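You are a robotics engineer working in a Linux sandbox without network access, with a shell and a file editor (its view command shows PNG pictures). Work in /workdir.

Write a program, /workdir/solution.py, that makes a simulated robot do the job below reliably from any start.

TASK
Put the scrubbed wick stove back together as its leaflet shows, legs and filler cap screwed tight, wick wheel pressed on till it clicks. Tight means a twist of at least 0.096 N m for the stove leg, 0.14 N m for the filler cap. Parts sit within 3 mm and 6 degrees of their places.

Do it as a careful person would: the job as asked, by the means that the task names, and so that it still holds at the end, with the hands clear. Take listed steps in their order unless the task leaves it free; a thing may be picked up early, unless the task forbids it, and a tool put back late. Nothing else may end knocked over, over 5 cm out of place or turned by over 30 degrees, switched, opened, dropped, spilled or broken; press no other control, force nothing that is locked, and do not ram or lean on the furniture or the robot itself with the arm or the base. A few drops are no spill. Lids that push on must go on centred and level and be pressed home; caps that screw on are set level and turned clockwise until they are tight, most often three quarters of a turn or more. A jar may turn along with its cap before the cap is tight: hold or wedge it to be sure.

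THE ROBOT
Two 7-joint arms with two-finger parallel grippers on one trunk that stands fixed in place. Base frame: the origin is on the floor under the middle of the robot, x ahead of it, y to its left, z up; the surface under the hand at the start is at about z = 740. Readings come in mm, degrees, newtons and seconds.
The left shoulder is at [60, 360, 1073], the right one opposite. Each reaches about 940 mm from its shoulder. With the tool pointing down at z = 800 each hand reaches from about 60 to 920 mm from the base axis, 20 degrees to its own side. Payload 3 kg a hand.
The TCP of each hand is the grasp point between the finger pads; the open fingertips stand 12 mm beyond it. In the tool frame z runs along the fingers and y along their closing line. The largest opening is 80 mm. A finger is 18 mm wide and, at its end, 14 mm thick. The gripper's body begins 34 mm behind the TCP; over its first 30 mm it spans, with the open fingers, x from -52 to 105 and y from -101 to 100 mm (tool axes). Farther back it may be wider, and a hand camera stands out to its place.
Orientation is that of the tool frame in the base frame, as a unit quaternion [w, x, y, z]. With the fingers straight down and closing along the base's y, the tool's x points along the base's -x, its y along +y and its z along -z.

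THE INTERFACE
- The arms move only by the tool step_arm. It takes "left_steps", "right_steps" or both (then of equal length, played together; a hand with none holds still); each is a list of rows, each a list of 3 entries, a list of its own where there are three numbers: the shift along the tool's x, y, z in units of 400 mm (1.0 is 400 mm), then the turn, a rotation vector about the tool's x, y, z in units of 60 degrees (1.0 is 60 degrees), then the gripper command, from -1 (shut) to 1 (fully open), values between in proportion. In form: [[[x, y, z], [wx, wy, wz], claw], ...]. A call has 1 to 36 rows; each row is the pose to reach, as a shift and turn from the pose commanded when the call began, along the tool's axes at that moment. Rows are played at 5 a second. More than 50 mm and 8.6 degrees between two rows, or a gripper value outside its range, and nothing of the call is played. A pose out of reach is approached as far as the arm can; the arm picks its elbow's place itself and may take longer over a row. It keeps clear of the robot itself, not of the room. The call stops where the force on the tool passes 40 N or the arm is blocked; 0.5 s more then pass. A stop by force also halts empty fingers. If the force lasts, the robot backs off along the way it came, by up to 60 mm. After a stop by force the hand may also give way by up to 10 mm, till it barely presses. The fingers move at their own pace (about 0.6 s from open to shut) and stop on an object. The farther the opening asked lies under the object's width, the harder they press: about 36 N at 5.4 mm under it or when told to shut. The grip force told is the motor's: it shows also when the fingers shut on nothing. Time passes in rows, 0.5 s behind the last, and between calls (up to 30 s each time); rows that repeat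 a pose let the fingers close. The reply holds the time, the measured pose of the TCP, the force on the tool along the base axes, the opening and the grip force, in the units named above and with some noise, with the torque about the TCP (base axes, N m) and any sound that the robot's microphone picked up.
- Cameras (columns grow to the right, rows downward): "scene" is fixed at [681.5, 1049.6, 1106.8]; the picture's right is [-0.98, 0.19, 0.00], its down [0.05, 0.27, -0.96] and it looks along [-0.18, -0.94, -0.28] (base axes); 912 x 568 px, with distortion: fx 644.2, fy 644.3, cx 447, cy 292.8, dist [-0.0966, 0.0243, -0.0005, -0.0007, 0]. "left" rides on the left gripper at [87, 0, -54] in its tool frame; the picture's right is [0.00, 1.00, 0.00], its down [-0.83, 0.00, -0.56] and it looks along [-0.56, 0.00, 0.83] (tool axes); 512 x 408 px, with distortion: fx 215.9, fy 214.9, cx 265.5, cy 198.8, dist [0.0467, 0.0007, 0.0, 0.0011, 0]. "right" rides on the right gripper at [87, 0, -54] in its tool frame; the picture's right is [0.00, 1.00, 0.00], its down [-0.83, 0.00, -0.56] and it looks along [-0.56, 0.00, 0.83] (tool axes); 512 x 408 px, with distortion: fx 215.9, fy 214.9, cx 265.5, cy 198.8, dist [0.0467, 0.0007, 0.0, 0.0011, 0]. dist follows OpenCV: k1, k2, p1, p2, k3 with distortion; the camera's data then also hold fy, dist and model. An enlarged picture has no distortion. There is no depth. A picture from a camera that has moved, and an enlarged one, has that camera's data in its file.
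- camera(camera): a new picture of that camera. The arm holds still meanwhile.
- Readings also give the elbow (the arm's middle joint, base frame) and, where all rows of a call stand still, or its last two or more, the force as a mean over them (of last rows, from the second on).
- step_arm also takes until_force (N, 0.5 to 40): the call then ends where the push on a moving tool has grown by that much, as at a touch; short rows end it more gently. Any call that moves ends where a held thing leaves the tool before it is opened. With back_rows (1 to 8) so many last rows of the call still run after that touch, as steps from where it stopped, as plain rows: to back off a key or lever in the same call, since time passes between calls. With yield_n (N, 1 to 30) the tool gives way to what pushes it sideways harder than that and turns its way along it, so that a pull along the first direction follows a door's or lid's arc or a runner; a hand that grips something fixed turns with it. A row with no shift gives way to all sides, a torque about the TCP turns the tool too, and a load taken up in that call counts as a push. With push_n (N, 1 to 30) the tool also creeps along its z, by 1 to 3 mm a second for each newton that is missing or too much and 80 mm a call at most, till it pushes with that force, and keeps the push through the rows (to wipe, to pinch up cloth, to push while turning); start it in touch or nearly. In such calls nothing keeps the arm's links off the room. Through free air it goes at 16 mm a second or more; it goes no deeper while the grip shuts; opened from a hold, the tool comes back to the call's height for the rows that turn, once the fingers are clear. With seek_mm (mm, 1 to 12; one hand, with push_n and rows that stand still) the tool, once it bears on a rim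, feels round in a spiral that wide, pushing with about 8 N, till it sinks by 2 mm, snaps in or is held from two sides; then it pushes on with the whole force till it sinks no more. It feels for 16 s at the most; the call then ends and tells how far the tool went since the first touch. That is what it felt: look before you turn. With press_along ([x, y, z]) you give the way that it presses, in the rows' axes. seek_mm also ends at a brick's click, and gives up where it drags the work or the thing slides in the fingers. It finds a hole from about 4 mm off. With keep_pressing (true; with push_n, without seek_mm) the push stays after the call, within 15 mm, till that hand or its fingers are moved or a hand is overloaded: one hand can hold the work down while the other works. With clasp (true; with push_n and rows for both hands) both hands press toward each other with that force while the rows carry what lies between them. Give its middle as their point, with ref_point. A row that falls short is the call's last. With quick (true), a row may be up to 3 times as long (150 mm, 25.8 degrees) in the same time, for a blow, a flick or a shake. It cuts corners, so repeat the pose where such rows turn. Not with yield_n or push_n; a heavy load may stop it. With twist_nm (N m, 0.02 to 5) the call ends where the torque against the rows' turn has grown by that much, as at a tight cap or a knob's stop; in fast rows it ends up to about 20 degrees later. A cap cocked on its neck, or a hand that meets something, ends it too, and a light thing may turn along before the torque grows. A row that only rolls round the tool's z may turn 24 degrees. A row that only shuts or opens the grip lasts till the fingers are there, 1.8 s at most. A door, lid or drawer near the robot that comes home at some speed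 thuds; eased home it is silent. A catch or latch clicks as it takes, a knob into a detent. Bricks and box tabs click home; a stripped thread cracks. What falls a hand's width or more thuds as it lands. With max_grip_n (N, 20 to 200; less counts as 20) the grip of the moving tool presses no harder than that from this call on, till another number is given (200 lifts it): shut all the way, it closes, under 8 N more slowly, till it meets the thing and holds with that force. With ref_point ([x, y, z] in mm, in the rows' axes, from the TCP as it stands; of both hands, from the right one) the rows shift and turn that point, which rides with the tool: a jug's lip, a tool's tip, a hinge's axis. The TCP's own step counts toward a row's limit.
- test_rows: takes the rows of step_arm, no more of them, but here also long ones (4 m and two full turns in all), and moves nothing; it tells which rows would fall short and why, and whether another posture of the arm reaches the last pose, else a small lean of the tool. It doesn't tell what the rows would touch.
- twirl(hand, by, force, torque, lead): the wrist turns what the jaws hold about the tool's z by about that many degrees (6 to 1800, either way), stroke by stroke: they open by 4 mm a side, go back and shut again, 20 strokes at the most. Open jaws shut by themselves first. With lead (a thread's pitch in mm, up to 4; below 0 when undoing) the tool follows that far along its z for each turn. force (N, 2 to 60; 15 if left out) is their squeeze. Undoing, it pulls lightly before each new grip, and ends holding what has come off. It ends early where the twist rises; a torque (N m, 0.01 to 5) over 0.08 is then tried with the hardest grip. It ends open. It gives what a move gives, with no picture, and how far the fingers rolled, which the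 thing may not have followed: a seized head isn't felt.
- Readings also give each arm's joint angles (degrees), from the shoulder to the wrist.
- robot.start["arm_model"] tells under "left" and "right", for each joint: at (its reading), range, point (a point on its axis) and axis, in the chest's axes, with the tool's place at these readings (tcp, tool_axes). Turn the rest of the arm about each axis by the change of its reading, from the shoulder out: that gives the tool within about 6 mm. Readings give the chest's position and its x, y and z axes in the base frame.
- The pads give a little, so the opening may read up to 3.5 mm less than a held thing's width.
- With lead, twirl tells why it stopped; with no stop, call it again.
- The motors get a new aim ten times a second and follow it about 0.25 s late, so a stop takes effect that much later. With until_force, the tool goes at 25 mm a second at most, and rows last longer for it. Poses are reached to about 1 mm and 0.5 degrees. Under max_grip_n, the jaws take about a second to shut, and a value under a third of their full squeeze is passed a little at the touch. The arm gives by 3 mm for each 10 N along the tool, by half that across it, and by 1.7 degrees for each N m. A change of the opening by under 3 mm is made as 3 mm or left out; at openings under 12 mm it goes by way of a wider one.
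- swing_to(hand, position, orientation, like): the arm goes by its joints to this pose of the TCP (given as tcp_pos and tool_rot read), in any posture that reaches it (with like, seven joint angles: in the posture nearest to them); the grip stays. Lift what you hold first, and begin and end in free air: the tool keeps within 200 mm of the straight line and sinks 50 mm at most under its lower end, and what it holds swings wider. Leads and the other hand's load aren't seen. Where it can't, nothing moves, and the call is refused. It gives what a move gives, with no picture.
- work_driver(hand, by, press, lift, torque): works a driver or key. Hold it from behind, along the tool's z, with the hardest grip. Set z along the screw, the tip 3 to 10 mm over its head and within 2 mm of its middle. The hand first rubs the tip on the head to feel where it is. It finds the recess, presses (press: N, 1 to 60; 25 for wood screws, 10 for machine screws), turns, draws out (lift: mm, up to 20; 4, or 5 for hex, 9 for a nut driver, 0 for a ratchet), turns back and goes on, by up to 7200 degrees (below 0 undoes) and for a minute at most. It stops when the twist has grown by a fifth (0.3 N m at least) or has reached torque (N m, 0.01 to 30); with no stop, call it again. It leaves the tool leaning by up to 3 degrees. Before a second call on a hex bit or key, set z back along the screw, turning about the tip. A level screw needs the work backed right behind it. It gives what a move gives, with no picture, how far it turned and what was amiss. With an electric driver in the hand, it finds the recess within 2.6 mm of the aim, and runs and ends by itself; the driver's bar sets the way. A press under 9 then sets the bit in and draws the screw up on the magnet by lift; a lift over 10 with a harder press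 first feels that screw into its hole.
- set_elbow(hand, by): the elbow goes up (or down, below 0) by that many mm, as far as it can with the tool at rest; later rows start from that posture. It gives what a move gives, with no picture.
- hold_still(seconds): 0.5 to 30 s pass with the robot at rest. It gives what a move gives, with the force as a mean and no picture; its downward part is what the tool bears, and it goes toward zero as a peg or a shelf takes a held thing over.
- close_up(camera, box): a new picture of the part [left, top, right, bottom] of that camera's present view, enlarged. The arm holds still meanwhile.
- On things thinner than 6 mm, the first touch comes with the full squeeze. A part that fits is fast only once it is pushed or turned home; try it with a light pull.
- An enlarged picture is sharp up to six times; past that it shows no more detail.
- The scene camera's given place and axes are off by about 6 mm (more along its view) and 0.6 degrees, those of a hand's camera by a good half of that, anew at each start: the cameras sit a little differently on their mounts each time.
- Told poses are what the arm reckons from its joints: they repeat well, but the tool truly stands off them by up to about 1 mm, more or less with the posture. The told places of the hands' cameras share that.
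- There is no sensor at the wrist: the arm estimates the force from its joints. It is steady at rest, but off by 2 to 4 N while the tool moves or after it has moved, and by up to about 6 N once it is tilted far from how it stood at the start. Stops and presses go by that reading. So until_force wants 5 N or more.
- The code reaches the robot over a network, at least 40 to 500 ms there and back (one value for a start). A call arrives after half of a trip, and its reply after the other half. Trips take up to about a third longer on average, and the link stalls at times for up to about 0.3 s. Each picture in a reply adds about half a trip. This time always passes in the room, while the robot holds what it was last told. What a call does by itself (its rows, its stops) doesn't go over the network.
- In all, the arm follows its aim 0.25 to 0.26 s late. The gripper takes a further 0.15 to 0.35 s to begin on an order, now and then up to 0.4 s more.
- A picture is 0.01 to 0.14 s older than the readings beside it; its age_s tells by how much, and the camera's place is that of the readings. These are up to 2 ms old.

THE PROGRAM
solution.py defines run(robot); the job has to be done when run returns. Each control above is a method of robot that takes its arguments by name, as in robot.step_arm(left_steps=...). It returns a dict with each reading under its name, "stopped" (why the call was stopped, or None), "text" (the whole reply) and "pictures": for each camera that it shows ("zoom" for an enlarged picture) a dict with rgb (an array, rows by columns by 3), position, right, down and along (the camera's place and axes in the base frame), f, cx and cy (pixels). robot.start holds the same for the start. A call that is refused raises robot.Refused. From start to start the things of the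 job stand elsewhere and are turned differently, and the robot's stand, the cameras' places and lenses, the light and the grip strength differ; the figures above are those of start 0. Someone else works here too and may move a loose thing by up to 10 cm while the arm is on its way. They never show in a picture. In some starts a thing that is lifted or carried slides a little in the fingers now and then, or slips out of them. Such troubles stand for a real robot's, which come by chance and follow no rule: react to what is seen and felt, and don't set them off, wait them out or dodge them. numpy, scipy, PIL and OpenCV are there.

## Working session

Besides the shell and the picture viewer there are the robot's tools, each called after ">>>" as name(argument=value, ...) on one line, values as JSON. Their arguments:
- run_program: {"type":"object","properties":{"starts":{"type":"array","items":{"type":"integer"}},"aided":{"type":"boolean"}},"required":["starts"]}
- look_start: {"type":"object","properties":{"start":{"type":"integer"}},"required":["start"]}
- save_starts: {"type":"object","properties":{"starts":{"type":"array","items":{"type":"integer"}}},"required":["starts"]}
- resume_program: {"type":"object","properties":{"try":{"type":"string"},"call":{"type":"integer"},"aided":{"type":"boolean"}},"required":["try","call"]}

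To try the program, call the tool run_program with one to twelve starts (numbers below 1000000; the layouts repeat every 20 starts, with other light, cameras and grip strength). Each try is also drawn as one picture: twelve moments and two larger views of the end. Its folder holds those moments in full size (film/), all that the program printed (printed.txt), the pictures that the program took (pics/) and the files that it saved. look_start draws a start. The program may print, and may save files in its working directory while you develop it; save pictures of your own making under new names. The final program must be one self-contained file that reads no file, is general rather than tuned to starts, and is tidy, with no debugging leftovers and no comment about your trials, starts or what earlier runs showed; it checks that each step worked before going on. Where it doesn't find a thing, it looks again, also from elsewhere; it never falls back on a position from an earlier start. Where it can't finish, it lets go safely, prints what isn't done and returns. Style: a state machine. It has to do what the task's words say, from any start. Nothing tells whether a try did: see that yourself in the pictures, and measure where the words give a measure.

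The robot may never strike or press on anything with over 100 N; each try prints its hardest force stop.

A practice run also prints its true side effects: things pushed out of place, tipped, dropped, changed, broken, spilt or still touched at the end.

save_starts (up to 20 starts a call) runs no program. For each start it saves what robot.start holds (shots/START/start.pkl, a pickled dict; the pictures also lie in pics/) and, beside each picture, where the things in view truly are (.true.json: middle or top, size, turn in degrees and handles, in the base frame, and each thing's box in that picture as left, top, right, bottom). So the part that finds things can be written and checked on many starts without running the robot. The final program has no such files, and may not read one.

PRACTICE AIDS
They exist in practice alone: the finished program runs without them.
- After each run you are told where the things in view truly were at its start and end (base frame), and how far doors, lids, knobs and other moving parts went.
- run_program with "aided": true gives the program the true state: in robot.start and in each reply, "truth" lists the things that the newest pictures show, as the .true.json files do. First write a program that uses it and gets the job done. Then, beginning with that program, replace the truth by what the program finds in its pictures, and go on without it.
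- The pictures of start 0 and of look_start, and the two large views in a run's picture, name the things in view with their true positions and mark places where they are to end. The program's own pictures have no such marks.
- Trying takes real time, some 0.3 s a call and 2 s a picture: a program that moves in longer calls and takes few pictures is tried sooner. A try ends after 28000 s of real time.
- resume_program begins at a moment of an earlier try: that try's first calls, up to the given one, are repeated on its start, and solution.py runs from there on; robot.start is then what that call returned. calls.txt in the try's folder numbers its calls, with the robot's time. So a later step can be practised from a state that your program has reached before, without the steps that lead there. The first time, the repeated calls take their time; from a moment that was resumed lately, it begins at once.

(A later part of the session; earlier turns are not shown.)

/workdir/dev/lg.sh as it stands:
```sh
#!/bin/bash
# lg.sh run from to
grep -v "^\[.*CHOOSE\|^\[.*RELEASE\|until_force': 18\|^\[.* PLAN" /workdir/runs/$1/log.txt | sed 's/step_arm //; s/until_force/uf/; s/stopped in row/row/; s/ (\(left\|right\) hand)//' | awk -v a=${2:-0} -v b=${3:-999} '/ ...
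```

>>> run_program(starts=[403,419,503,519,511,509,502,507,500,504,506,510])

```text
start 403: the program ran to its end; ended at 2090 s after 860 calls; force stops 0; side effects: none; picture: runs/029_start403/film.png
truly, at the start (base frame, mm): brass wick holder middle [373.0, 123.0, 770.0], turned 14.0 degrees; brass wick holder middle [317.0, 217.0, 746.0], turned 94.0 degrees; brass wick holder middle [365.0, 223.0, 770.0], turned -147.0 degrees; brass wick holder middle [353.0, 166.0, 770.0], turned 52.0 degrees; brass wick holder middle [326.0, 120.0, 760.0], turned 171.0 degrees; brass wick holder middle [358.0, 397.0, 760.0], turned 98.0 degrees; wick trough middle [362.0, -291.0, 762.0], turned 165.0 degrees; narrow flame sleeve middle [623.0, -52.0, 785.0], turned -144.0 degrees; wide flame sleeve middle [642.0, 84.0, 786.0], turned 174.0 degrees; chimney jacket middle [648.0, -220.0, 798.0], turned 70.0 degrees; flame spreader middle [416.0, -503.0, 760.0], turned 21.0 degrees; stove top plate middle [599.0, 265.0, 757.0], turned -90.0 degrees; pot stand middle [648.0, -467.0, 765.0], turned 45.0 degrees; fuel strainer middle [488.0, -504.0, 751.0], turned -94.0 degrees; stove leg middle [395.0, 250.0, 823.0], turned -90.0 degrees; stove leg middle [395.0, 300.0, 823.0], turned -90.0 degrees
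truly, at the end (base frame, mm): brass wick holder middle [454.0, -92.0, 822.0], turned 17.0 degrees; brass wick holder middle [454.0, -18.0, 822.0], turned -111.0 degrees; brass wick holder middle [422.0, -37.0, 822.0], turned -130.0 degrees; brass wick holder middle [486.0, -37.0, 822.0], turned 55.0 degrees; brass wick holder middle [486.0, -74.0, 822.0], turned 169.0 degrees; brass wick holder middle [422.0, -74.0, 822.0], turned 17.0 degrees; wick trough middle [454.0, -55.0, 834.0], turned 150.0 degrees; narrow flame sleeve middle [453.0, -56.0, 861.0], turned 174.0 degrees; wide flame sleeve middle [454.0, -55.0, 862.0], turned 176.0 degrees; chimney jacket middle [454.0, -55.0, 874.0], turned 70.0 degrees; flame spreader middle [454.0, -55.0, 901.0], turned 44.0 degrees; stove top plate middle [454.0, -55.0, 945.0], turned -91.0 degrees; pot stand middle [455.0, -55.0, 956.0], turned 30.0 degrees; stove leg middle [544.0, -56.0, 875.0], turned -85.0 degrees; stove leg middle [409.0, 23.0, 875.0], turned -81.0 degrees; stove leg middle [409.0, -133.0, 875.0], turned -90.0 degrees
pick: the jaws shut to 10.2 mm on the wick holder
plan: no way to take the flame spreader

start 419: the program ran to its end; ended at 2037 s after 789 calls; force stops 0; side effects: none; picture: runs/029_start419/film.png
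truly, at the start (base frame, mm): brass wick holder middle [359.0, 231.0, 770.0], turned 174.0 degrees; brass wick holder middle [333.0, 98.0, 760.0], turned -55.0 degrees; brass wick holder middle [359.0, 259.0, 770.0], turned 10.0 degrees; brass wick holder middle [317.0, 382.0, 746.0], turned -89.0 degrees; brass wick holder middle [444.0, 261.0, 770.0], turned -45.0 degrees; brass wick holder middle [496.0, 115.0, 770.0], turned 96.0 degrees; wick trough middle [425.0, -255.0, 762.0], turned -90.0 degrees; narrow flame sleeve middle [697.0, -54.0, 785.0], turned -139.0 degrees; wide flame sleeve middle [628.0, 73.0, 786.0], turned -90.0 degrees; chimney jacket middle [651.0, -201.0, 798.0], turned -157.0 degrees; flame spreader middle [363.0, -392.0, 762.0], turned 67.0 degrees; stove top plate middle [636.0, 340.0, 757.0], turned -68.0 degrees; pot stand middle [661.0, -457.0, 765.0], turned -116.0 degrees; fuel strainer middle [406.0, -505.0, 751.0], turned 157.0 degrees; stove leg middle [395.0, 250.0, 823.0], turned -90.0 degrees; stove leg middle [395.0, 300.0, 823.0], turned -90.0 degrees
truly, at the end (base frame, mm): brass wick holder middle [486.0, -38.0, 822.0], turned -100.0 degrees; brass wick holder middle [486.0, -75.0, 822.0], turned -65.0 degrees; brass wick holder middle [421.0, -74.0, 822.0], turned -46.0 degrees; brass wick holder middle [453.0, -93.0, 822.0], turned 95.0 degrees; wick trough middle [454.0, -55.0, 834.0], turned -30.0 degrees; narrow flame sleeve middle [454.0, -55.0, 861.0], turned -132.0 degrees; wide flame sleeve middle [453.0, -56.0, 862.0], turned -76.0 degrees; chimney jacket middle [453.0, -56.0, 874.0], turned -158.0 degrees; flame spreader middle [454.0, -56.0, 901.0], turned 76.0 degrees; stove top plate middle [454.0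, -57.0, 945.0], turned -91.0 degrees; pot stand middle [455.0, -56.0, 956.0], turned -91.0 degrees; stove leg middle [544.0, -57.0, 875.0], turned -90.0 degrees; stove leg middle [409.0, 22.0, 875.0], turned -81.0 degrees; stove leg middle [408.0, -134.0, 875.0], turned -87.0 degrees; filler cap middle [371.0, -55.0, 820.0], turned -60.0 degrees; wick wheel middle [495.0, -129.0, 816.0], turned 172.0 degrees
pick: the fuel strainer has moved

start 503: the program ran to its end; ended at 1874 s after 745 calls; force stops 0; side effects: none; picture: runs/029_start503/film.png
truly, at the start (base frame, mm): brass wick holder middle [373.0, 123.0, 770.0], turned 14.0 degrees; brass wick holder middle [317.0, 217.0, 746.0], turned 94.0 degrees; brass wick holder middle [365.0, 223.0, 770.0], turned -147.0 degrees; brass wick holder middle [353.0, 166.0, 770.0], turned 52.0 degrees; brass wick holder middle [326.0, 120.0, 760.0], turned 171.0 degrees; brass wick holder middle [358.0, 397.0, 760.0], turned 98.0 degrees; wick trough middle [362.0, -291.0, 762.0], turned 165.0 degrees; narrow flame sleeve middle [623.0, -52.0, 785.0], turned -144.0 degrees; wide flame sleeve middle [642.0, 84.0, 786.0], turned 174.0 degrees; chimney jacket middle [648.0, -220.0, 798.0], turned 70.0 degrees; flame spreader middle [416.0, -503.0, 760.0], turned 21.0 degrees; stove top plate middle [599.0, 265.0, 757.0], turned -90.0 degrees; pot stand middle [648.0, -467.0, 765.0], turned 45.0 degrees; fuel strainer middle [488.0, -504.0, 751.0], turned -94.0 degrees; stove leg middle [395.0, 250.0, 823.0], turned -90.0 degrees; stove leg middle [395.0, 300.0, 823.0], turned -90.0 degrees
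truly, at the end (base frame, mm): brass wick holder middle [486.0, -37.0, 822.0], turned 10.0 degrees; brass wick holder middle [454.0, -18.0, 822.0], turned -148.0 degrees; brass wick holder middle [422.0, -36.0, 822.0], turned -133.0 degrees; brass wick holder middle [486.0, -73.0, 822.0], turned 168.0 degrees; brass wick holder middle [454.0, -92.0, 822.0], turned 76.0 degrees; wick trough middle [454.0, -56.0, 834.0], turned 150.0 degrees; narrow flame sleeve middle [454.0, -56.0, 861.0], turned -117.0 degrees; wide flame sleeve middle [454.0, -56.0, 862.0], turned 142.0 degrees; chimney jacket middle [454.0, -55.0, 874.0], turned 69.0 degrees; flame spreader middle [454.0, -55.0, 901.0], turned -38.0 degrees; stove top plate middle [454.0, -54.0, 945.0], turned -90.0 degrees; pot stand middle [454.0, -55.0, 956.0], turned 150.0 degrees; stove leg middle [544.0, -55.0, 875.0], turned -86.0 degrees; stove leg middle [409.0, 23.0, 875.0], turned -89.0 degrees; stove leg middle [409.0, -133.0, 875.0], turned -90.0 degrees; filler cap middle [371.0, -55.0, 820.0], turned -38.0 degrees

start 519: the program ran to its end; ended at 1953 s after 734 calls; force stops 0; side effects: none; picture: runs/029_start519/film.png
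truly, at the start (base frame, mm): brass wick holder middle [359.0, 231.0, 770.0], turned 174.0 degrees; brass wick holder middle [333.0, 98.0, 760.0], turned -55.0 degrees; brass wick holder middle [359.0, 259.0, 770.0], turned 10.0 degrees; brass wick holder middle [317.0, 382.0, 746.0], turned -89.0 degrees; brass wick holder middle [444.0, 261.0, 770.0], turned -45.0 degrees; brass wick holder middle [496.0, 115.0, 770.0], turned 96.0 degrees; wick trough middle [425.0, -255.0, 762.0], turned -90.0 degrees; narrow flame sleeve middle [697.0, -54.0, 785.0], turned -139.0 degrees; wide flame sleeve middle [628.0, 73.0, 786.0], turned -90.0 degrees; chimney jacket middle [651.0, -201.0, 798.0], turned -157.0 degrees; flame spreader middle [363.0, -392.0, 762.0], turned 67.0 degrees; stove top plate middle [636.0, 340.0, 757.0], turned -68.0 degrees; pot stand middle [661.0, -457.0, 765.0], turned -116.0 degrees; fuel strainer middle [406.0, -505.0, 751.0], turned 157.0 degrees; stove leg middle [395.0, 250.0, 823.0], turned -90.0 degrees; stove leg middle [395.0, 300.0, 823.0], turned -90.0 degrees
truly, at the end (base frame, mm): brass wick holder middle [454.0, -93.0, 822.0], turned -53.0 degrees; brass wick holder middle [487.0, -37.0, 822.0], turned 152.0 degrees; brass wick holder middle [422.0, -74.0, 822.0], turned -63.0 degrees; brass wick holder middle [487.0, -74.0, 822.0], turned 95.0 degrees; wick trough middle [455.0, -56.0, 834.0], turned -90.0 degrees; narrow flame sleeve middle [454.0, -56.0, 861.0], turned -128.0 degrees; wide flame sleeve middle [455.0, -55.0, 862.0], turned -148.0 degrees; chimney jacket middle [455.0, -55.0, 874.0], turned -161.0 degrees; flame spreader middle [455.0, -56.0, 901.0], turned 66.0 degrees; stove top plate middle [455.0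, -56.0, 945.0], turned -90.0 degrees; pot stand middle [455.0, -56.0, 956.0], turned -90.0 degrees; stove leg middle [544.0, -55.0, 875.0], turned -90.0 degrees; stove leg middle [409.0, 22.0, 875.0], turned -89.0 degrees; stove leg middle [410.0, -133.0, 875.0], turned -88.0 degrees; filler cap middle [371.0, -56.0, 820.0], turned -57.0 degrees; wick wheel middle [497.0, -128.0, 816.0], turned 171.0 degrees

start 511: the program ran to its end; ended at 2006 s after 741 calls; force stops 0; side effects: none; picture: runs/029_start511/film.png
truly, at the start (base frame, mm): brass wick holder middle [343.0, 332.0, 770.0], turned 155.0 degrees; brass wick holder middle [344.0, 240.0, 770.0], turned -58.0 degrees; brass wick holder middle [364.0, 202.0, 770.0], turned 31.0 degrees; brass wick holder middle [454.0, 195.0, 770.0], turned 54.0 degrees; brass wick holder middle [439.0, 271.0, 770.0], turned -50.0 degrees; wick trough middle [425.0, -205.0, 762.0], turned -90.0 degrees; narrow flame sleeve middle [612.0, -35.0, 785.0], turned -12.0 degrees; wide flame sleeve middle [691.0, 171.0, 786.0], turned -6.0 degrees; chimney jacket middle [571.0, -196.0, 798.0], turned 85.0 degrees; flame spreader middle [422.0, -327.0, 762.0], turned -62.0 degrees; stove top plate middle [579.0, 372.0, 757.0], turned 92.0 degrees; pot stand middle [582.0, -401.0, 766.0], turned 85.0 degrees; fuel strainer middle [350.0, -410.0, 761.0], turned -15.0 degrees; stove leg middle [395.0, 300.0, 823.0], turned -90.0 degrees; stove leg middle [395.0, 350.0, 823.0], turned -90.0 degrees; stove leg middle [395.0, 400.0, 823.0], turned -90.0 degrees
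truly, at the end (base frame, mm): brass wick holder middle [422.0, -24.0, 822.0], turned -95.0 degrees; brass wick holder middle [422.0, 13.0, 822.0], turned -60.0 degrees; brass wick holder middle [486.0, -23.0, 822.0], turned 61.0 degrees; brass wick holder middle [454.0, -42.0, 822.0], turned -28.0 degrees; wick trough middle [454.0, -5.0, 834.0], turned -90.0 degrees; narrow flame sleeve middle [454.0, -6.0, 861.0], turned 53.0 degrees; wide flame sleeve middle [453.0, -5.0, 862.0], turned -2.0 degrees; chimney jacket middle [454.0, -6.0, 874.0], turned 84.0 degrees; flame spreader middle [454.0, -5.0, 901.0], turned -61.0 degrees; stove top plate middle [454.0, -6.0, 945.0], turned 30.0 degrees; pot stand middle [453.0, -6.0, 956.0], turned 90.0 degrees; stove leg middle [544.0, -5.0, 875.0], turned -88.0 degrees; stove leg middle [409.0, -83.0, 875.0], turned -88.0 degrees; stove leg middle [408.0, 72.0, 875.0], turned -93.0 degrees; filler cap middle [371.0, -6.0, 820.0], turned -6.0 degrees; wick wheel middle [496.0, -78.0, 816.0], turned 90.0 degrees

start 509: the program ran to its end; ended at 2740 s after 1044 calls; force stops 0; side effects: none; picture: runs/029_start509/film.png
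truly, at the start (base frame, mm): brass wick holder middle [409.0, 206.0, 770.0], turned -119.0 degrees; brass wick holder middle [475.0, 416.0, 770.0], turned -103.0 degrees; brass wick holder middle [483.0, 162.0, 770.0], turned 154.0 degrees; brass wick holder middle [493.0, 318.0, 770.0], turned -14.0 degrees; brass wick holder middle [517.0, 155.0, 770.0], turned -134.0 degrees; brass wick holder middle [362.0, 118.0, 746.0], turned 91.0 degrees; wick trough middle [463.0, -216.0, 762.0], turned -2.0 degrees; narrow flame sleeve middle [687.0, -35.0, 785.0], turned 27.0 degrees; wide flame sleeve middle [708.0, 143.0, 786.0], turned -92.0 degrees; chimney jacket middle [703.0, -151.0, 798.0], turned -5.0 degrees; flame spreader middle [403.0, -335.0, 762.0], turned -12.0 degrees; stove top plate middle [692.0, 368.0, 757.0], turned -177.0 degrees; pot stand middle [695.0, -426.0, 765.0], turned -122.0 degrees; fuel strainer middle [473.0, -318.0, 761.0], turned -87.0 degrees; stove leg middle [445.0, 300.0, 823.0], turned -90.0 degrees; stove leg middle [445.0, 350.0, 823.0], turned -90.0 degrees
truly, at the end (base frame, mm): brass wick holder middle [471.0, -24.0, 822.0], turned -119.0 degrees; brass wick holder middle [470.0, 13.0, 822.0], turned -100.0 degrees; brass wick holder middle [535.0, -23.0, 822.0], turned 159.0 degrees; brass wick holder middle [502.0, 32.0, 822.0], turned -11.0 degrees; brass wick holder middle [503.0, -42.0, 822.0], turned -132.0 degrees; brass wick holder middle [534.0, 14.0, 822.0], turned 26.0 degrees; wick trough middle [503.0, -5.0, 834.0], turned 31.0 degrees; narrow flame sleeve middle [687.0, -35.0, 785.0], turned 27.0 degrees; wide flame sleeve middle [708.0, 143.0, 786.0], turned -92.0 degrees; chimney jacket middle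 [703.0, -151.0, 798.0], turned -5.0 degrees; flame spreader middle [403.0, -335.0, 762.0], turned -12.0 degrees; stove top plate middle [692.0, 368.0, 757.0], turned -177.0 degrees; pot stand middle [696.0, -426.0, 765.0], turned -122.0 degrees; stove leg middle [593.0, -3.0, 875.0], turned -86.0 degrees; stove leg middle [459.0, -84.0, 875.0], turned -83.0 degrees; stove leg middle [660.0, 46.0, 823.0], turned -90.0 degrees
locate: the leg is not where it was
locate: the leg is not where it was
locate: the leg is not where it was
locate: the leg is not where it was
locate: the leg is not where it was
locate: the leg is not where it was
locate: the leg is not where it was
locate: the leg is not where it was
locate: the leg is not where it was
locate: the leg is not where it was
not done: 1 x leg
not done: 1 x narrow sleeve
not done: 1 x wide sleeve
not done: 1 x jacket
not done: 1 x flame spreader
not done: 1 x top plate
not done: 1 x pot stand

start 502: the program ran to its end; ended at 1747 s after 671 calls; force stops 0; side effects: none; picture: runs/029_start502/film.png
truly, at the start (base frame, mm): brass wick holder middle [417.0, 129.0, 770.0], turned 83.0 degrees; brass wick holder middle [446.0, 70.0, 770.0], turned 176.0 degrees; brass wick holder middle [365.0, 119.0, 746.0], turned -91.0 degrees; brass wick holder middle [501.0, 312.0, 770.0], turned -124.0 degrees; brass wick holder middle [394.0, 209.0, 770.0], turned -47.0 degrees; brass wick holder middle [379.0, 37.0, 760.0], turned -141.0 degrees; wick trough middle [475.0, -255.0, 762.0], turned -90.0 degrees; narrow flame sleeve middle [744.0, -85.0, 785.0], turned 25.0 degrees; wide flame sleeve middle [723.0, 88.0, 786.0], turned 77.0 degrees; chimney jacket middle [675.0, -200.0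, 798.0], turned -90.0 degrees; flame spreader middle [400.0, -438.0, 762.0], turned 149.0 degrees; stove top plate middle [639.0, 284.0, 757.0], turned -179.0 degrees; pot stand middle [672.0, -434.0, 766.0], turned -9.0 degrees; fuel strainer middle [429.0, -508.0, 751.0], turned -73.0 degrees; stove leg middle [445.0, 250.0, 823.0], turned -90.0 degrees; stove leg middle [445.0, 300.0, 823.0], turned -90.0 degrees
truly, at the end (base frame, mm): brass wick holder middle [470.0, -75.0, 822.0], turned 81.0 degrees; brass wick holder middle [534.0, -37.0, 822.0], turned 176.0 degrees; brass wick holder middle [535.0, -74.0, 822.0], turned -54.0 degrees; brass wick holder middle [502.0, -19.0, 822.0], turned -124.0 degrees; brass wick holder middle [503.0, -93.0, 822.0], turned -136.0 degrees; wick trough middle [502.0, -56.0, 834.0], turned -89.0 degrees; narrow flame sleeve middle [501.0, -57.0, 861.0], turned -9.0 degrees; wide flame sleeve middle [502.0, -56.0, 862.0], turned 41.0 degrees; chimney jacket middle [502.0, -57.0, 874.0], turned -96.0 degrees; flame spreader middle [502.0, -56.0, 901.0], turned 170.0 degrees; stove top plate middle [503.0, -55.0, 945.0], turned 150.0 degrees; pot stand middle [502.0, -56.0, 956.0], turned -30.0 degrees; stove leg middle [458.0, -134.0, 875.0], turned -85.0 degrees; stove leg middle [593.0, -55.0, 875.0], turned -84.0 degrees; stove leg middle [457.0, 22.0, 875.0], turned -86.0 degrees; filler cap middle [420.0, -57.0, 820.0], turned 137.0 degrees
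carry: stopped in row 6 (right hand): the held thing left the tool; the commanded pose is now the measured one

start 507: the program ran to its end; ended at 2512 s after 900 calls; force stops 0; side effects: none; picture: runs/029_start507/film.png
truly, at the start (base frame, mm): brass wick holder middle [378.0, 177.0, 760.0], turned -127.0 degrees; brass wick holder middle [366.0, 148.0, 746.0], turned 88.0 degrees; brass wick holder middle [491.0, 282.0, 770.0], turned -39.0 degrees; brass wick holder middle [474.0, 339.0, 770.0], turned 164.0 degrees; brass wick holder middle [519.0, 221.0, 770.0], turned 8.0 degrees; brass wick holder middle [589.0, 75.0, 770.0], turned -77.0 degrees; wick trough middle [475.0, -255.0, 762.0], turned -90.0 degrees; narrow flame sleeve middle [698.0, -60.0, 785.0], turned -90.0 degrees; wide flame sleeve middle [704.0, 50.0, 786.0], turned 65.0 degrees; chimney jacket middle [731.0, -188.0, 798.0], turned 5.0 degrees; flame spreader middle [445.0, -380.0, 762.0], turned -90.0 degrees; stove top plate middle [627.0, 354.0, 757.0], turned 176.0 degrees; pot stand middle [716.0, -430.0, 766.0], turned -73.0 degrees; fuel strainer middle [587.0, -482.0, 761.0], turned 86.0 degrees; stove leg middle [445.0, 250.0, 823.0], turned -90.0 degrees; stove leg middle [445.0, 300.0, 823.0], turned -90.0 degrees
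truly, at the end (base frame, mm): brass wick holder middle [504.0, -93.0, 822.0], turned -124.0 degrees; brass wick holder middle [502.0, -19.0, 822.0], turned -125.0 degrees; brass wick holder middle [471.0, -38.0, 822.0], turned -17.0 degrees; brass wick holder middle [471.0, -75.0, 822.0], turned 156.0 degrees; brass wick holder middle [535.0, -37.0, 822.0], turned 4.0 degrees; brass wick holder middle [535.0, -74.0, 822.0], turned -76.0 degrees; wick trough middle [502.0, -56.0, 834.0], turned -149.0 degrees; narrow flame sleeve middle [502.0, -57.0, 861.0], turned -43.0 degrees; wide flame sleeve middle [501.0, -56.0, 862.0], turned 53.0 degrees; chimney jacket middle [502.0, -57.0, 874.0], turned -3.0 degrees; flame spreader middle [502.0, -57.0, 901.0], turned -90.0 degrees; stove top plate middle [503.0, -56.0, 945.0], turned 151.0 degrees; pot stand middle [503.0, -56.0, 956.0], turned -89.0 degrees; stove leg middle [593.0, -54.0, 875.0], turned -82.0 degrees; stove leg middle [457.0, 21.0, 875.0], turned -79.0 degrees; stove leg middle [460.0, -135.0, 875.0], turned -84.0 degrees
pick: the jaws shut to 10.9 mm on the wick holder
pick: the wick holder has moved
pick: the jaws shut to 10.5 mm on the wick holder

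start 500: the program ran to its end; ended at 1611 s after 618 calls; force stops 0; side effects: none; picture: runs/029_start500/film.png
truly, at the start (base frame, mm): brass wick holder middle [534.0, 316.0, 770.0], turned -107.0 degrees; brass wick holder middle [570.0, 298.0, 770.0], turned 176.0 degrees; brass wick holder middle [510.0, 492.0, 760.0], turned -2.0 degrees; brass wick holder middle [458.0, 196.0, 770.0], turned 116.0 degrees; brass wick holder middle [426.0, 372.0, 760.0], turned 0.0 degrees; brass wick holder middle [519.0, 230.0, 770.0], turned -107.0 degrees; wick trough middle [525.0, -155.0, 762.0], turned -90.0 degrees; narrow flame sleeve middle [643.0, 227.0, 785.0], turned -118.0 degrees; wide flame sleeve middle [760.0, 154.0, 786.0], turned -113.0 degrees; chimney jacket middle [756.0, 5.0, 798.0], turned 93.0 degrees; flame spreader middle [495.0, -280.0, 762.0], turned -90.0 degrees; stove top plate middle [725.0, 421.0, 757.0], turned 88.0 degrees; pot stand middle [736.0, -364.0, 766.0], turned -4.0 degrees; fuel strainer middle [571.0, -273.0, 761.0], turned -128.0 degrees; stove leg middle [495.0, 350.0, 823.0], turned -90.0 degrees; stove leg middle [495.0, 400.0, 823.0], turned -90.0 degrees
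truly, at the end (base frame, mm): brass wick holder middle [554.0, 82.0, 822.0], turned -117.0 degrees; brass wick holder middle [555.0, 8.0, 822.0], turned -174.0 degrees; brass wick holder middle [523.0, 64.0, 822.0], turned -48.0 degrees; brass wick holder middle [587.0, 27.0, 822.0], turned 121.0 degrees; brass wick holder middle [523.0, 27.0, 822.0], turned 3.0 degrees; brass wick holder middle [587.0, 64.0, 822.0], turned -107.0 degrees; wick trough middle [555.0, 46.0, 834.0], turned -29.0 degrees; narrow flame sleeve middle [555.0, 46.0, 861.0], turned -118.0 degrees; wide flame sleeve middle [554.0, 45.0, 862.0], turned -11.0 degrees; chimney jacket middle [555.0, 46.0, 874.0], turned 83.0 degrees; flame spreader middle [555.0, 45.0, 901.0], turned -89.0 degrees; stove top plate middle [555.0, 45.0, 945.0], turned 151.0 degrees; pot stand middle [556.0, 46.0, 956.0], turned -29.0 degrees; stove leg middle [645.0, 46.0, 875.0], turned -86.0 degrees; stove leg middle [510.0, -33.0, 875.0], turned -84.0 degrees; stove leg middle [509.0, 123.0, 875.0], turned -92.0 degrees

start 504: the program ran to its end; ended at 1805 s after 672 calls; force stops 0; side effects: none; picture: runs/029_start504/film.png
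truly, at the start (base frame, mm): brass wick holder middle [530.0, 188.0, 770.0], turned 39.0 degrees; brass wick holder middle [582.0, 188.0, 770.0], turned 168.0 degrees; brass wick holder middle [493.0, 210.0, 770.0], turned -90.0 degrees; brass wick holder middle [475.0, 95.0, 760.0], turned -142.0 degrees; brass wick holder middle [607.0, 114.0, 770.0], turned -136.0 degrees; brass wick holder middle [510.0, 240.0, 770.0], turned -138.0 degrees; wick trough middle [575.0, -255.0, 762.0], turned -90.0 degrees; narrow flame sleeve middle [768.0, -94.0, 785.0], turned 177.0 degrees; wide flame sleeve middle [793.0, 75.0, 786.0], turned 134.0 degrees; chimney jacket middle [775.0, -200.0, 798.0], turned -90.0 degrees; flame spreader middle [612.0, -378.0, 762.0], turned 156.0 degrees; stove top plate middle [754.0, 301.0, 757.0], turned -77.0 degrees; pot stand middle [799.0, -405.0, 766.0], turned -71.0 degrees; fuel strainer middle [480.0, -335.0, 751.0], turned -75.0 degrees; stove leg middle [545.0, 250.0, 823.0], turned -90.0 degrees; stove leg middle [545.0, 300.0, 823.0], turned -90.0 degrees
truly, at the end (base frame, mm): brass wick holder middle [636.0, -37.0, 822.0], turned 34.0 degrees; brass wick holder middle [572.0, -73.0, 822.0], turned 165.0 degrees; brass wick holder middle [604.0, -92.0, 822.0], turned -119.0 degrees; brass wick holder middle [572.0, -36.0, 822.0], turned -144.0 degrees; brass wick holder middle [604.0, -18.0, 822.0], turned -134.0 degrees; brass wick holder middle [636.0, -73.0, 822.0], turned -61.0 degrees; wick trough middle [604.0, -54.0, 834.0], turned -90.0 degrees; narrow flame sleeve middle [604.0, -54.0, 861.0], turned -126.0 degrees; wide flame sleeve middle [604.0, -54.0, 862.0], turned -158.0 degrees; chimney jacket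 middle [604.0, -55.0, 874.0], turned -88.0 degrees; flame spreader middle [604.0, -55.0, 901.0], turned 157.0 degrees; stove top plate middle [603.0, -55.0, 945.0], turned -90.0 degrees; pot stand middle [605.0, -55.0, 956.0], turned -91.0 degrees; stove leg middle [559.0, 23.0, 875.0], turned -86.0 degrees; stove leg middle [559.0, -133.0, 875.0], turned -77.0 degrees; stove leg middle [694.0, -55.0, 875.0], turned -85.0 degrees
calibrate: the views of the tank don't agree

start 506: the program ran to its end; ended at 1646 s after 644 calls; force stops 0; side effects: none; picture: runs/029_start506/film.png
truly, at the start (base frame, mm): brass wick holder middle [494.0, 214.0, 770.0], turned 9.0 degrees; brass wick holder middle [482.0, 417.0, 770.0], turned 174.0 degrees; brass wick holder middle [510.0, 168.0, 770.0], turned 139.0 degrees; brass wick holder middle [415.0, 252.0, 770.0], turned 166.0 degrees; brass wick holder middle [481.0, 304.0, 770.0], turned -11.0 degrees; brass wick holder middle [380.0, 219.0, 760.0], turned -5.0 degrees; wick trough middle [446.0, -205.0, 762.0], turned 18.0 degrees; narrow flame sleeve middle [743.0, -37.0, 785.0], turned 12.0 degrees; wide flame sleeve middle [714.0, 123.0, 786.0], turned 46.0 degrees; chimney jacket middle [675.0, -150.0, 798.0], turned -90.0 degrees; flame spreader middle [495.0, -382.0, 762.0], turned 171.0 degrees; stove top plate middle [615.0, 416.0, 757.0], turned -89.0 degrees; pot stand middle [642.0, -422.0, 766.0], turned -87.0 degrees; fuel strainer middle [580.0, -191.0, 761.0], turned -117.0 degrees; stove leg middle [445.0, 300.0, 823.0], turned -90.0 degrees; stove leg middle [445.0, 350.0, 823.0], turned -90.0 degrees
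truly, at the end (base frame, mm): brass wick holder middle [504.0, -43.0, 822.0], turned 25.0 degrees; brass wick holder middle [472.0, 12.0, 822.0], turned 157.0 degrees; brass wick holder middle [536.0, -24.0, 822.0], turned 143.0 degrees; brass wick holder middle [472.0, -25.0, 822.0], turned 170.0 degrees; brass wick holder middle [504.0, 31.0, 822.0], turned -10.0 degrees; wick trough middle [503.0, -6.0, 834.0], turned 30.0 degrees; narrow flame sleeve middle [504.0, -6.0, 861.0], turned -18.0 degrees; wide flame sleeve middle [504.0, -6.0, 862.0], turned -21.0 degrees; chimney jacket middle [504.0, -6.0, 874.0], turned -87.0 degrees; flame spreader middle [504.0, -5.0, 901.0], turned 169.0 degrees; stove top plate middle [505.0, -5.0, 945.0], turned -89.0 degrees; pot stand middle [504.0, -5.0, 956.0], turned -90.0 degrees; stove leg middle [594.0, -5.0, 875.0], turned -76.0 degrees; stove leg middle [460.0, -84.0, 875.0], turned -84.0 degrees; stove leg middle [459.0, 72.0, 875.0], turned -79.0 degrees; filler cap middle [421.0, -6.0, 820.0], turned 134.0 degrees

start 510: the program ran to its end; ended at 1845 s after 707 calls; force stops 0; side effects: none; picture: runs/029_start510/film.png
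truly, at the start (base frame, mm): brass wick holder middle [545.0, 506.0, 746.0], turned 0.0 degrees; brass wick holder middle [427.0, 317.0, 760.0], turned -110.0 degrees; brass wick holder middle [545.0, 299.0, 770.0], turned -96.0 degrees; brass wick holder middle [540.0, 328.0, 770.0], turned -47.0 degrees; brass wick holder middle [446.0, 195.0, 770.0], turned -33.0 degrees; brass wick holder middle [428.0, 427.0, 760.0], turned 65.0 degrees; wick trough middle [525.0, -155.0, 762.0], turned -90.0 degrees; narrow flame sleeve middle [789.0, 48.0, 785.0], turned 173.0 degrees; wide flame sleeve middle [728.0, 173.0, 786.0], turned -90.0 degrees; chimney jacket middle [725.0, -100.0, 798.0], turned -90.0 degrees; flame spreader middle [530.0, -300.0, 762.0], turned -87.0 degrees; stove top plate middle [702.0, 360.0, 757.0], turned 100.0 degrees; pot stand middle [788.0, -311.0, 766.0], turned 37.0 degrees; fuel strainer middle [456.0, -406.0, 751.0], turned 162.0 degrees; stove leg middle [495.0, 350.0, 823.0], turned -90.0 degrees; stove leg middle [495.0, 400.0, 823.0], turned -90.0 degrees
truly, at the end (base frame, mm): brass wick holder middle [521.0, 26.0, 822.0], turned 77.0 degrees; brass wick holder middle [585.0, 63.0, 822.0], turned -107.0 degrees; brass wick holder middle [553.0, 8.0, 822.0], turned -80.0 degrees; brass wick holder middle [553.0, 82.0, 822.0], turned -47.0 degrees; brass wick holder middle [585.0, 26.0, 822.0], turned -34.0 degrees; brass wick holder middle [521.0, 63.0, 822.0], turned 72.0 degrees; wick trough middle [553.0, 45.0, 834.0], turned -30.0 degrees; narrow flame sleeve middle [554.0, 45.0, 861.0], turned -177.0 degrees; wide flame sleeve middle [553.0, 46.0, 862.0], turned -85.0 degrees; chimney jacket middle [553.0, 44.0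, 874.0], turned -124.0 degrees; flame spreader middle [553.0, 44.0, 901.0], turned -86.0 degrees; stove top plate middle [554.0, 45.0, 945.0], turned 150.0 degrees; pot stand middle [553.0, 45.0, 956.0], turned 31.0 degrees; stove leg middle [643.0, 45.0, 875.0], turned -83.0 degrees; stove leg middle [509.0, -34.0, 875.0], turned -80.0 degrees; stove leg middle [508.0, 122.0, 875.0], turned -80.0 degrees
carry: stopped in row 6 (right hand): the held thing left the tool; the commanded pose is now the measured one
pick: the top plate has moved
```

```bash
cd /workdir; grep -n "leg" runs/029_start509/log.txt | grep "^[0-9]*:\[" | head -60 | cut -c1-80 | tr '\n' ';'; echo; n=$(grep -m1 "LOCATE leg" runs/029_start509/log.txt | sed 's/^\[\([0-9]*\)\].*/\1/'); W=330 dev/lg.sh 029_start509 $n $((n+50)) | grep -v "set_elbow\|uf'"
```

```text
183:[71] #302 t692 r2047 LOCATE leg;185:[72] #306 t706 r2065 PLAN leg;187:[73] #307 t706 r2072 PICK leg;190:[74] #315 t726 r2094 CARRY leg;192:[75] #318 t738 r2112 SEAT leg;196:[76] #323 t744 r2122 RELEASE leg;197:[77] #325 t748 r2136 LOCATE leg;199:[78] #329 t754 r2153 PLAN leg;242:[96] #386 t895 r2373 LOCATE leg;245:[97] #391 t906 r2391 PLAN leg;247:[98] #392 t906 r2397 PICK leg;250:[99] #400 t928 r2422 CARRY leg;253:[100] #403 t936 r2437 SEAT leg;258:[101] #408 t944 r2454 FASTEN leg;262:[102] #410 t1041 r2789 RELEASE leg;263:[103] #411 t1043 r2792 VERIFY leg;268:[105] #416 t1052 r2802 LOCATE leg;270:[106] #420 t1061 r2817 PLAN leg;272:[107] #421 t1061 r2822 PICK leg;275:[108] #429 t1080 r2844 CARRY leg;278:[109] #432 t1090 r2859 SEAT leg;283:[110] #437 t1097 r2874 FASTEN leg;287:[111] #439 t1195 r3205 RELEASE leg;288:[112] #440 t1197 r3207 VERIFY leg;293:[114] #445 t1204 r3215 LOCATE leg;295:[115] #449 t1213 r3231 RECOVER leg;304:[118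] #511 t1344 r3636 LOCATE leg;306:[119] #515 t1380 r3669 RECOVER leg;314:[122] #577 t1538 r4104 LOCATE leg;316:[123] #581 t1548 r4119 RECOVER leg;323:[126] #642 t1710 r4478 LOCATE leg;325:[127] #646 t1719 r4492 RECOVER leg;333:[130] #708 t1877 r4916 LOCATE leg;335:[131] #712 t1888 r4933 RECOVER leg;342:[134] #773 t2049 r5234 LOCATE leg;344:[135] #777 t2057 r5247 RECOVER leg;351:[138] #838 t2214 r5642 LOCATE leg;354:[139] #843 t2223 r5667 RECOVER leg;364:[142] #907 t2398 r6083 LOCATE leg;366:[143] #911 t2406 r6098 RECOVER leg;373:[146] #971 t2526 r6441 LOCATE leg;375:[147] #975 t2564 r6475 RECOVER leg;384:[150] #1037 t2692 r6780 LOCATE leg;386:[151] #1041 t2728 r6813 RECOVER leg;389:[153] #1043 t2737 r6821 FINISH leg;
[71] #302 t692 r2047 LOCATE leg
    at [444.74 400.31 822.74] by [-0.72  0.55 -0.08] tilt 0.0 like 0.49 18s
    left cost 12.9 yaw -39>-40 lean 0>0 home False -> PICK
[73] #307 t706 r2072 PICK leg
    last look [-0.28  0.5  -0.  ] width 17.8 joints [  7.  -9. -14. 158.  -3.  30. -42.]
[74] #315 t726 r2094 CARRY leg
    #318 in hand: shift [-0.62  0.22  0.49] turn [ 0.05 -0.14 -0.  ] support 0.89
[75] #318 t738 r2112 SEAT leg
    #321 in hand: shift [-0.31 -0.01  0.2 ] turn [ 0.01  0.02 -0.  ] support 0.87
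    left 0.4 side [0.4 0.3] F [-0.6  1.1 -0.4]
[77] #325 t748 r2136 LOCATE leg
    at [660.36  46.91 822.74] by [ 0.36  0.91 -0.5 ] tilt 0.0 like 0.41 17s
[80] #329 t754 r2154 LOCATE wick holder
    at [474.67 416.14 769.74] by [-0.18 -0.49  0.  ] tilt 0.0 like 0.93 15s
    left cost 4.1 yaw -110>-108 lean 0>0 home True -> PICK
[82] #334 t769 r2174 PICK wick holder
    last look [ 0.3   1.28 -0.  ] width 10.8 joints [  -5.   13.   -2.  152.    1.   15. -119.]
[83] #342 t791 r2202 CARRY wick holder
    #345 in hand: shift [-0.04  0.12  0.38] turn [-0.19 -0.46  0.  ] support 0.92
    stove True [0.15 0.48] yaw 1.94 support 0.79
[84] #345 t800 r2218 SEAT wick holder
    #348 in hand: shift [-0.06 -0.17  0.28] turn [ 0.27 -0.4   0.  ] support 0.84
    stove True [-0.1  -0.06] yaw 1.99 support 0.86
    left -0.1 side [1.02 0.28] F [-0.6  0.7  0.3]
[86] #352 t812 r2244 VERIFY wick holder
    stove True [-0.26 -0.37] yaw 1.81 support 0.92
    sits [-31.89  18.49  51.32] tilt 0.0 support 0.92 CHOOSE
[88] #357 t825 r2258 LOCATE wick trough
    at [ 463.2  -215.49  761.94] by [ 0.   0.3 -0. ] tilt 0.0 like 0.95 13s
    right cost 5.6 yaw 119>152 lean 0>0 home True -> PICK
[90] #362 t834 r2274 PICK wick trough
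    last look [ 0.25 -0.34 -0.  ] width 48.3 joints [ 18.  16.   1. 150.  -2.  14. -97.]
[91] #370 t855 r2303 CARRY wick trough
    #373 in hand: shift [-0.6  -0.01  0.68] turn [-0.05 -0.02 -0.03] support 0.95
    stove True [ 0.32 -0.06] yaw 1.61 support 0.90
[92] #373 t862 r2319 SEAT wick trough
    #376 in hand: shift [-0.01  0.   -0.01] turn [-0.   -0.01  0.01] support 0.94
    stove True [-0.11  0.04] yaw 1.54 support 0.92
    left 0.7 side [0.5  0.09] F [-1.7  1.5 -1.9]
[94] #380 t874 r2342 VERIFY wick trough
    stove True [0.08 0.1 ] yaw 1.56 support 0.92
    sits [ 0.53  0.31 71.46] tilt 0.0 support 0.95 CHOOSE
[96] #386 t895 r2373 LOCATE leg
    at [444.52 299.85 822.74] by [-0.62  0.76 -0.  ] tilt 0.0 like 0.71 18s
    left cost 3.9 yaw -36>-38 lean 0>0 home True -> PICK
[98] #392 t906 r2397 PICK leg
    last look [ 0.08  0.49 -0.  ] width 17.8 joints [  6.  -8.   2. 158.   1.  30. -28.]
[99] #400 t928 r2422 CARRY leg
    #403 in hand: shift [-0.35 -0.26  0.54] turn [-0.02 -0.09  0.  ] support 0.80
    stove True [-0.25 -0.53] yaw 1.67 support 0.89
[100] #403 t936 r2437 SEAT leg
    #406 in hand: shift [ 0.06 -0.23  0.2 ] turn [0.04 0.19 0.  ] support 0.88
    stove True [-0.06 -0.  ] yaw 1.67 support 0.91
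    left -3.4 side [ 0.38 -0.3 ] F [-1.2  1.   1.6]
[101] #408 t944 r2454 FASTEN leg
    #409 twirl {'hand': 'left', 'by': 1440, 'force': 15, 'torque': 0.14, 'lead': 1} p[593.4, -1.7, 929.8] F[-0.4, 0.1, -0.3] w28.7 fingers rolled: 1110.0 | strokes: 7
    #410 twirl {'hand': 'left', 'by': 1440, 'force': 15, 'torque': 0.14, 'lead': 1} p[593.2, -1.6, 929.9] F[-1.8, 0.9, -0.1] w28.3 fingers rolled: 313.0 | strokes: 4 | stopped: the twist at the wrist rose to the torque asked for
    left -4.5 side [-2.34  0.35] F [-1.8  0.9 -0.1]
[103] #411 t1043 r2792 VERIFY leg
    stove True [-0.05 -0.2 ] yaw 1.88 support 0.92
    sits [90.23  0.09 51.51] tilt 0.0 support 0.90 CHOOSE
[105] #416 t1052 r2802 LOCATE leg
    at [444.86 350.29 822.74] by [ 0.38  0.77 -0.  ] tilt 0.0 like 0.55 15s
    left cost 4.0 yaw -38>-38 lean 0>0 home True -> PICK
[107] #421 t1061 r2822 PICK leg
    last look [-0.35  0.3  -0.  ] width 17.8 joints [  3.  -9.  -2. 159.  -1.  30. -36.]
[108] #429 t1080 r2844 CARRY leg
    #432 in hand: shift [-0.33  0.18  0.6 ] turn [-0.26 -0.04  0.  ] support 0.98
    stove True [-0.37  0.89] yaw 2.01 support 0.78
[109] #432 t1090 r2859 SEAT leg
    #435 in hand: shift [-0.21 -0.12  0.19] turn [0.03 0.06 0.  ] support 0.95
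    stove True [0.17 0.19] yaw 1.99 support 0.69
    left -3.3 side [0.01 0.15] F [-1.9  1.3  0.9]
[110] #437 t1097 r2874 FASTEN leg
    #438 twirl {'hand': 'left', 'by': 1440, 'force': 15, 'torque': 0.14, 'lead': 1} p[460.0, -83.3, 929.3] F[-1.3, 0.2, -0.5] w28.3 fingers rolled: 1130.0 | strokes: 7
    #439 twirl {'hand': 'left', 'by': 1440, 'force': 15, 'torque': 0.14, 'lead': 1} p[459.6, -83.6, 928.9] F[-0.4, 0.5, -0.8] w28.3 fingers rolled: 287.0 | strokes: 4 | stopped: the twist at the wrist rose to the torque asked for
    left -5.8 side [-2.65 -0.9 ] F [-0.4  0.5 -0.8]
[112] #440 t1197 r3207 VERIFY leg
    stove True [-1.12 -0.51] yaw 1.77 support 0.90
    sits [-44.75 -77.76  52.55] tilt 0.0 support 0.92 CHOOSE
[114] #445 t1204 r3215 LOCATE leg
  !!!! the leg is not where it was
[115] #449 t1213 r3231 RECOVER leg
[116] #451 t1224 r3240 SURVEY 
    stove True [ 1.37 -0.37] yaw 1.37 support 0.83
    stove True [-0.01 -0.12] yaw 1.31 support 0.83
    p plate [692, 368, 757] 0 l0.71; jacket [703, -151, 798] 0 l0.76; t stand [696, -426, 764] 7 l0.82;  sleeve [708, 142, 786] 0 l0.67;  sleeve [688, -35, 785] 0 l0.48; preader [403, -335, 762] 0 l0.98; leg [660, 46, 823] 0 l0.76 397s
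[118] #511 t1344 r3636 LOCATE leg
  !!!! the leg is not where it was
[119] #515 t1380 r3669 RECOVER leg
[120] #517 t1391 r3677 SURVEY 
    stove True [-0.18 -0.27] yaw 1.28 support 0.86
    stove True [0.1  0.04] yaw 1.31 support 0.84
    p plate [692, 368, 757] 0 l0.75; jacket [703, -150, 798] 0 l0.78; t stand [696, -426, 764] 7 l0.82;  sleeve [708, 143, 786] 0 l0.69;  sleeve [689, -35, 785] 0 l0.40; preader [403, -336, 762] 0 l0.97; leg [339, -72, 750] 89 l0.41 403s
```

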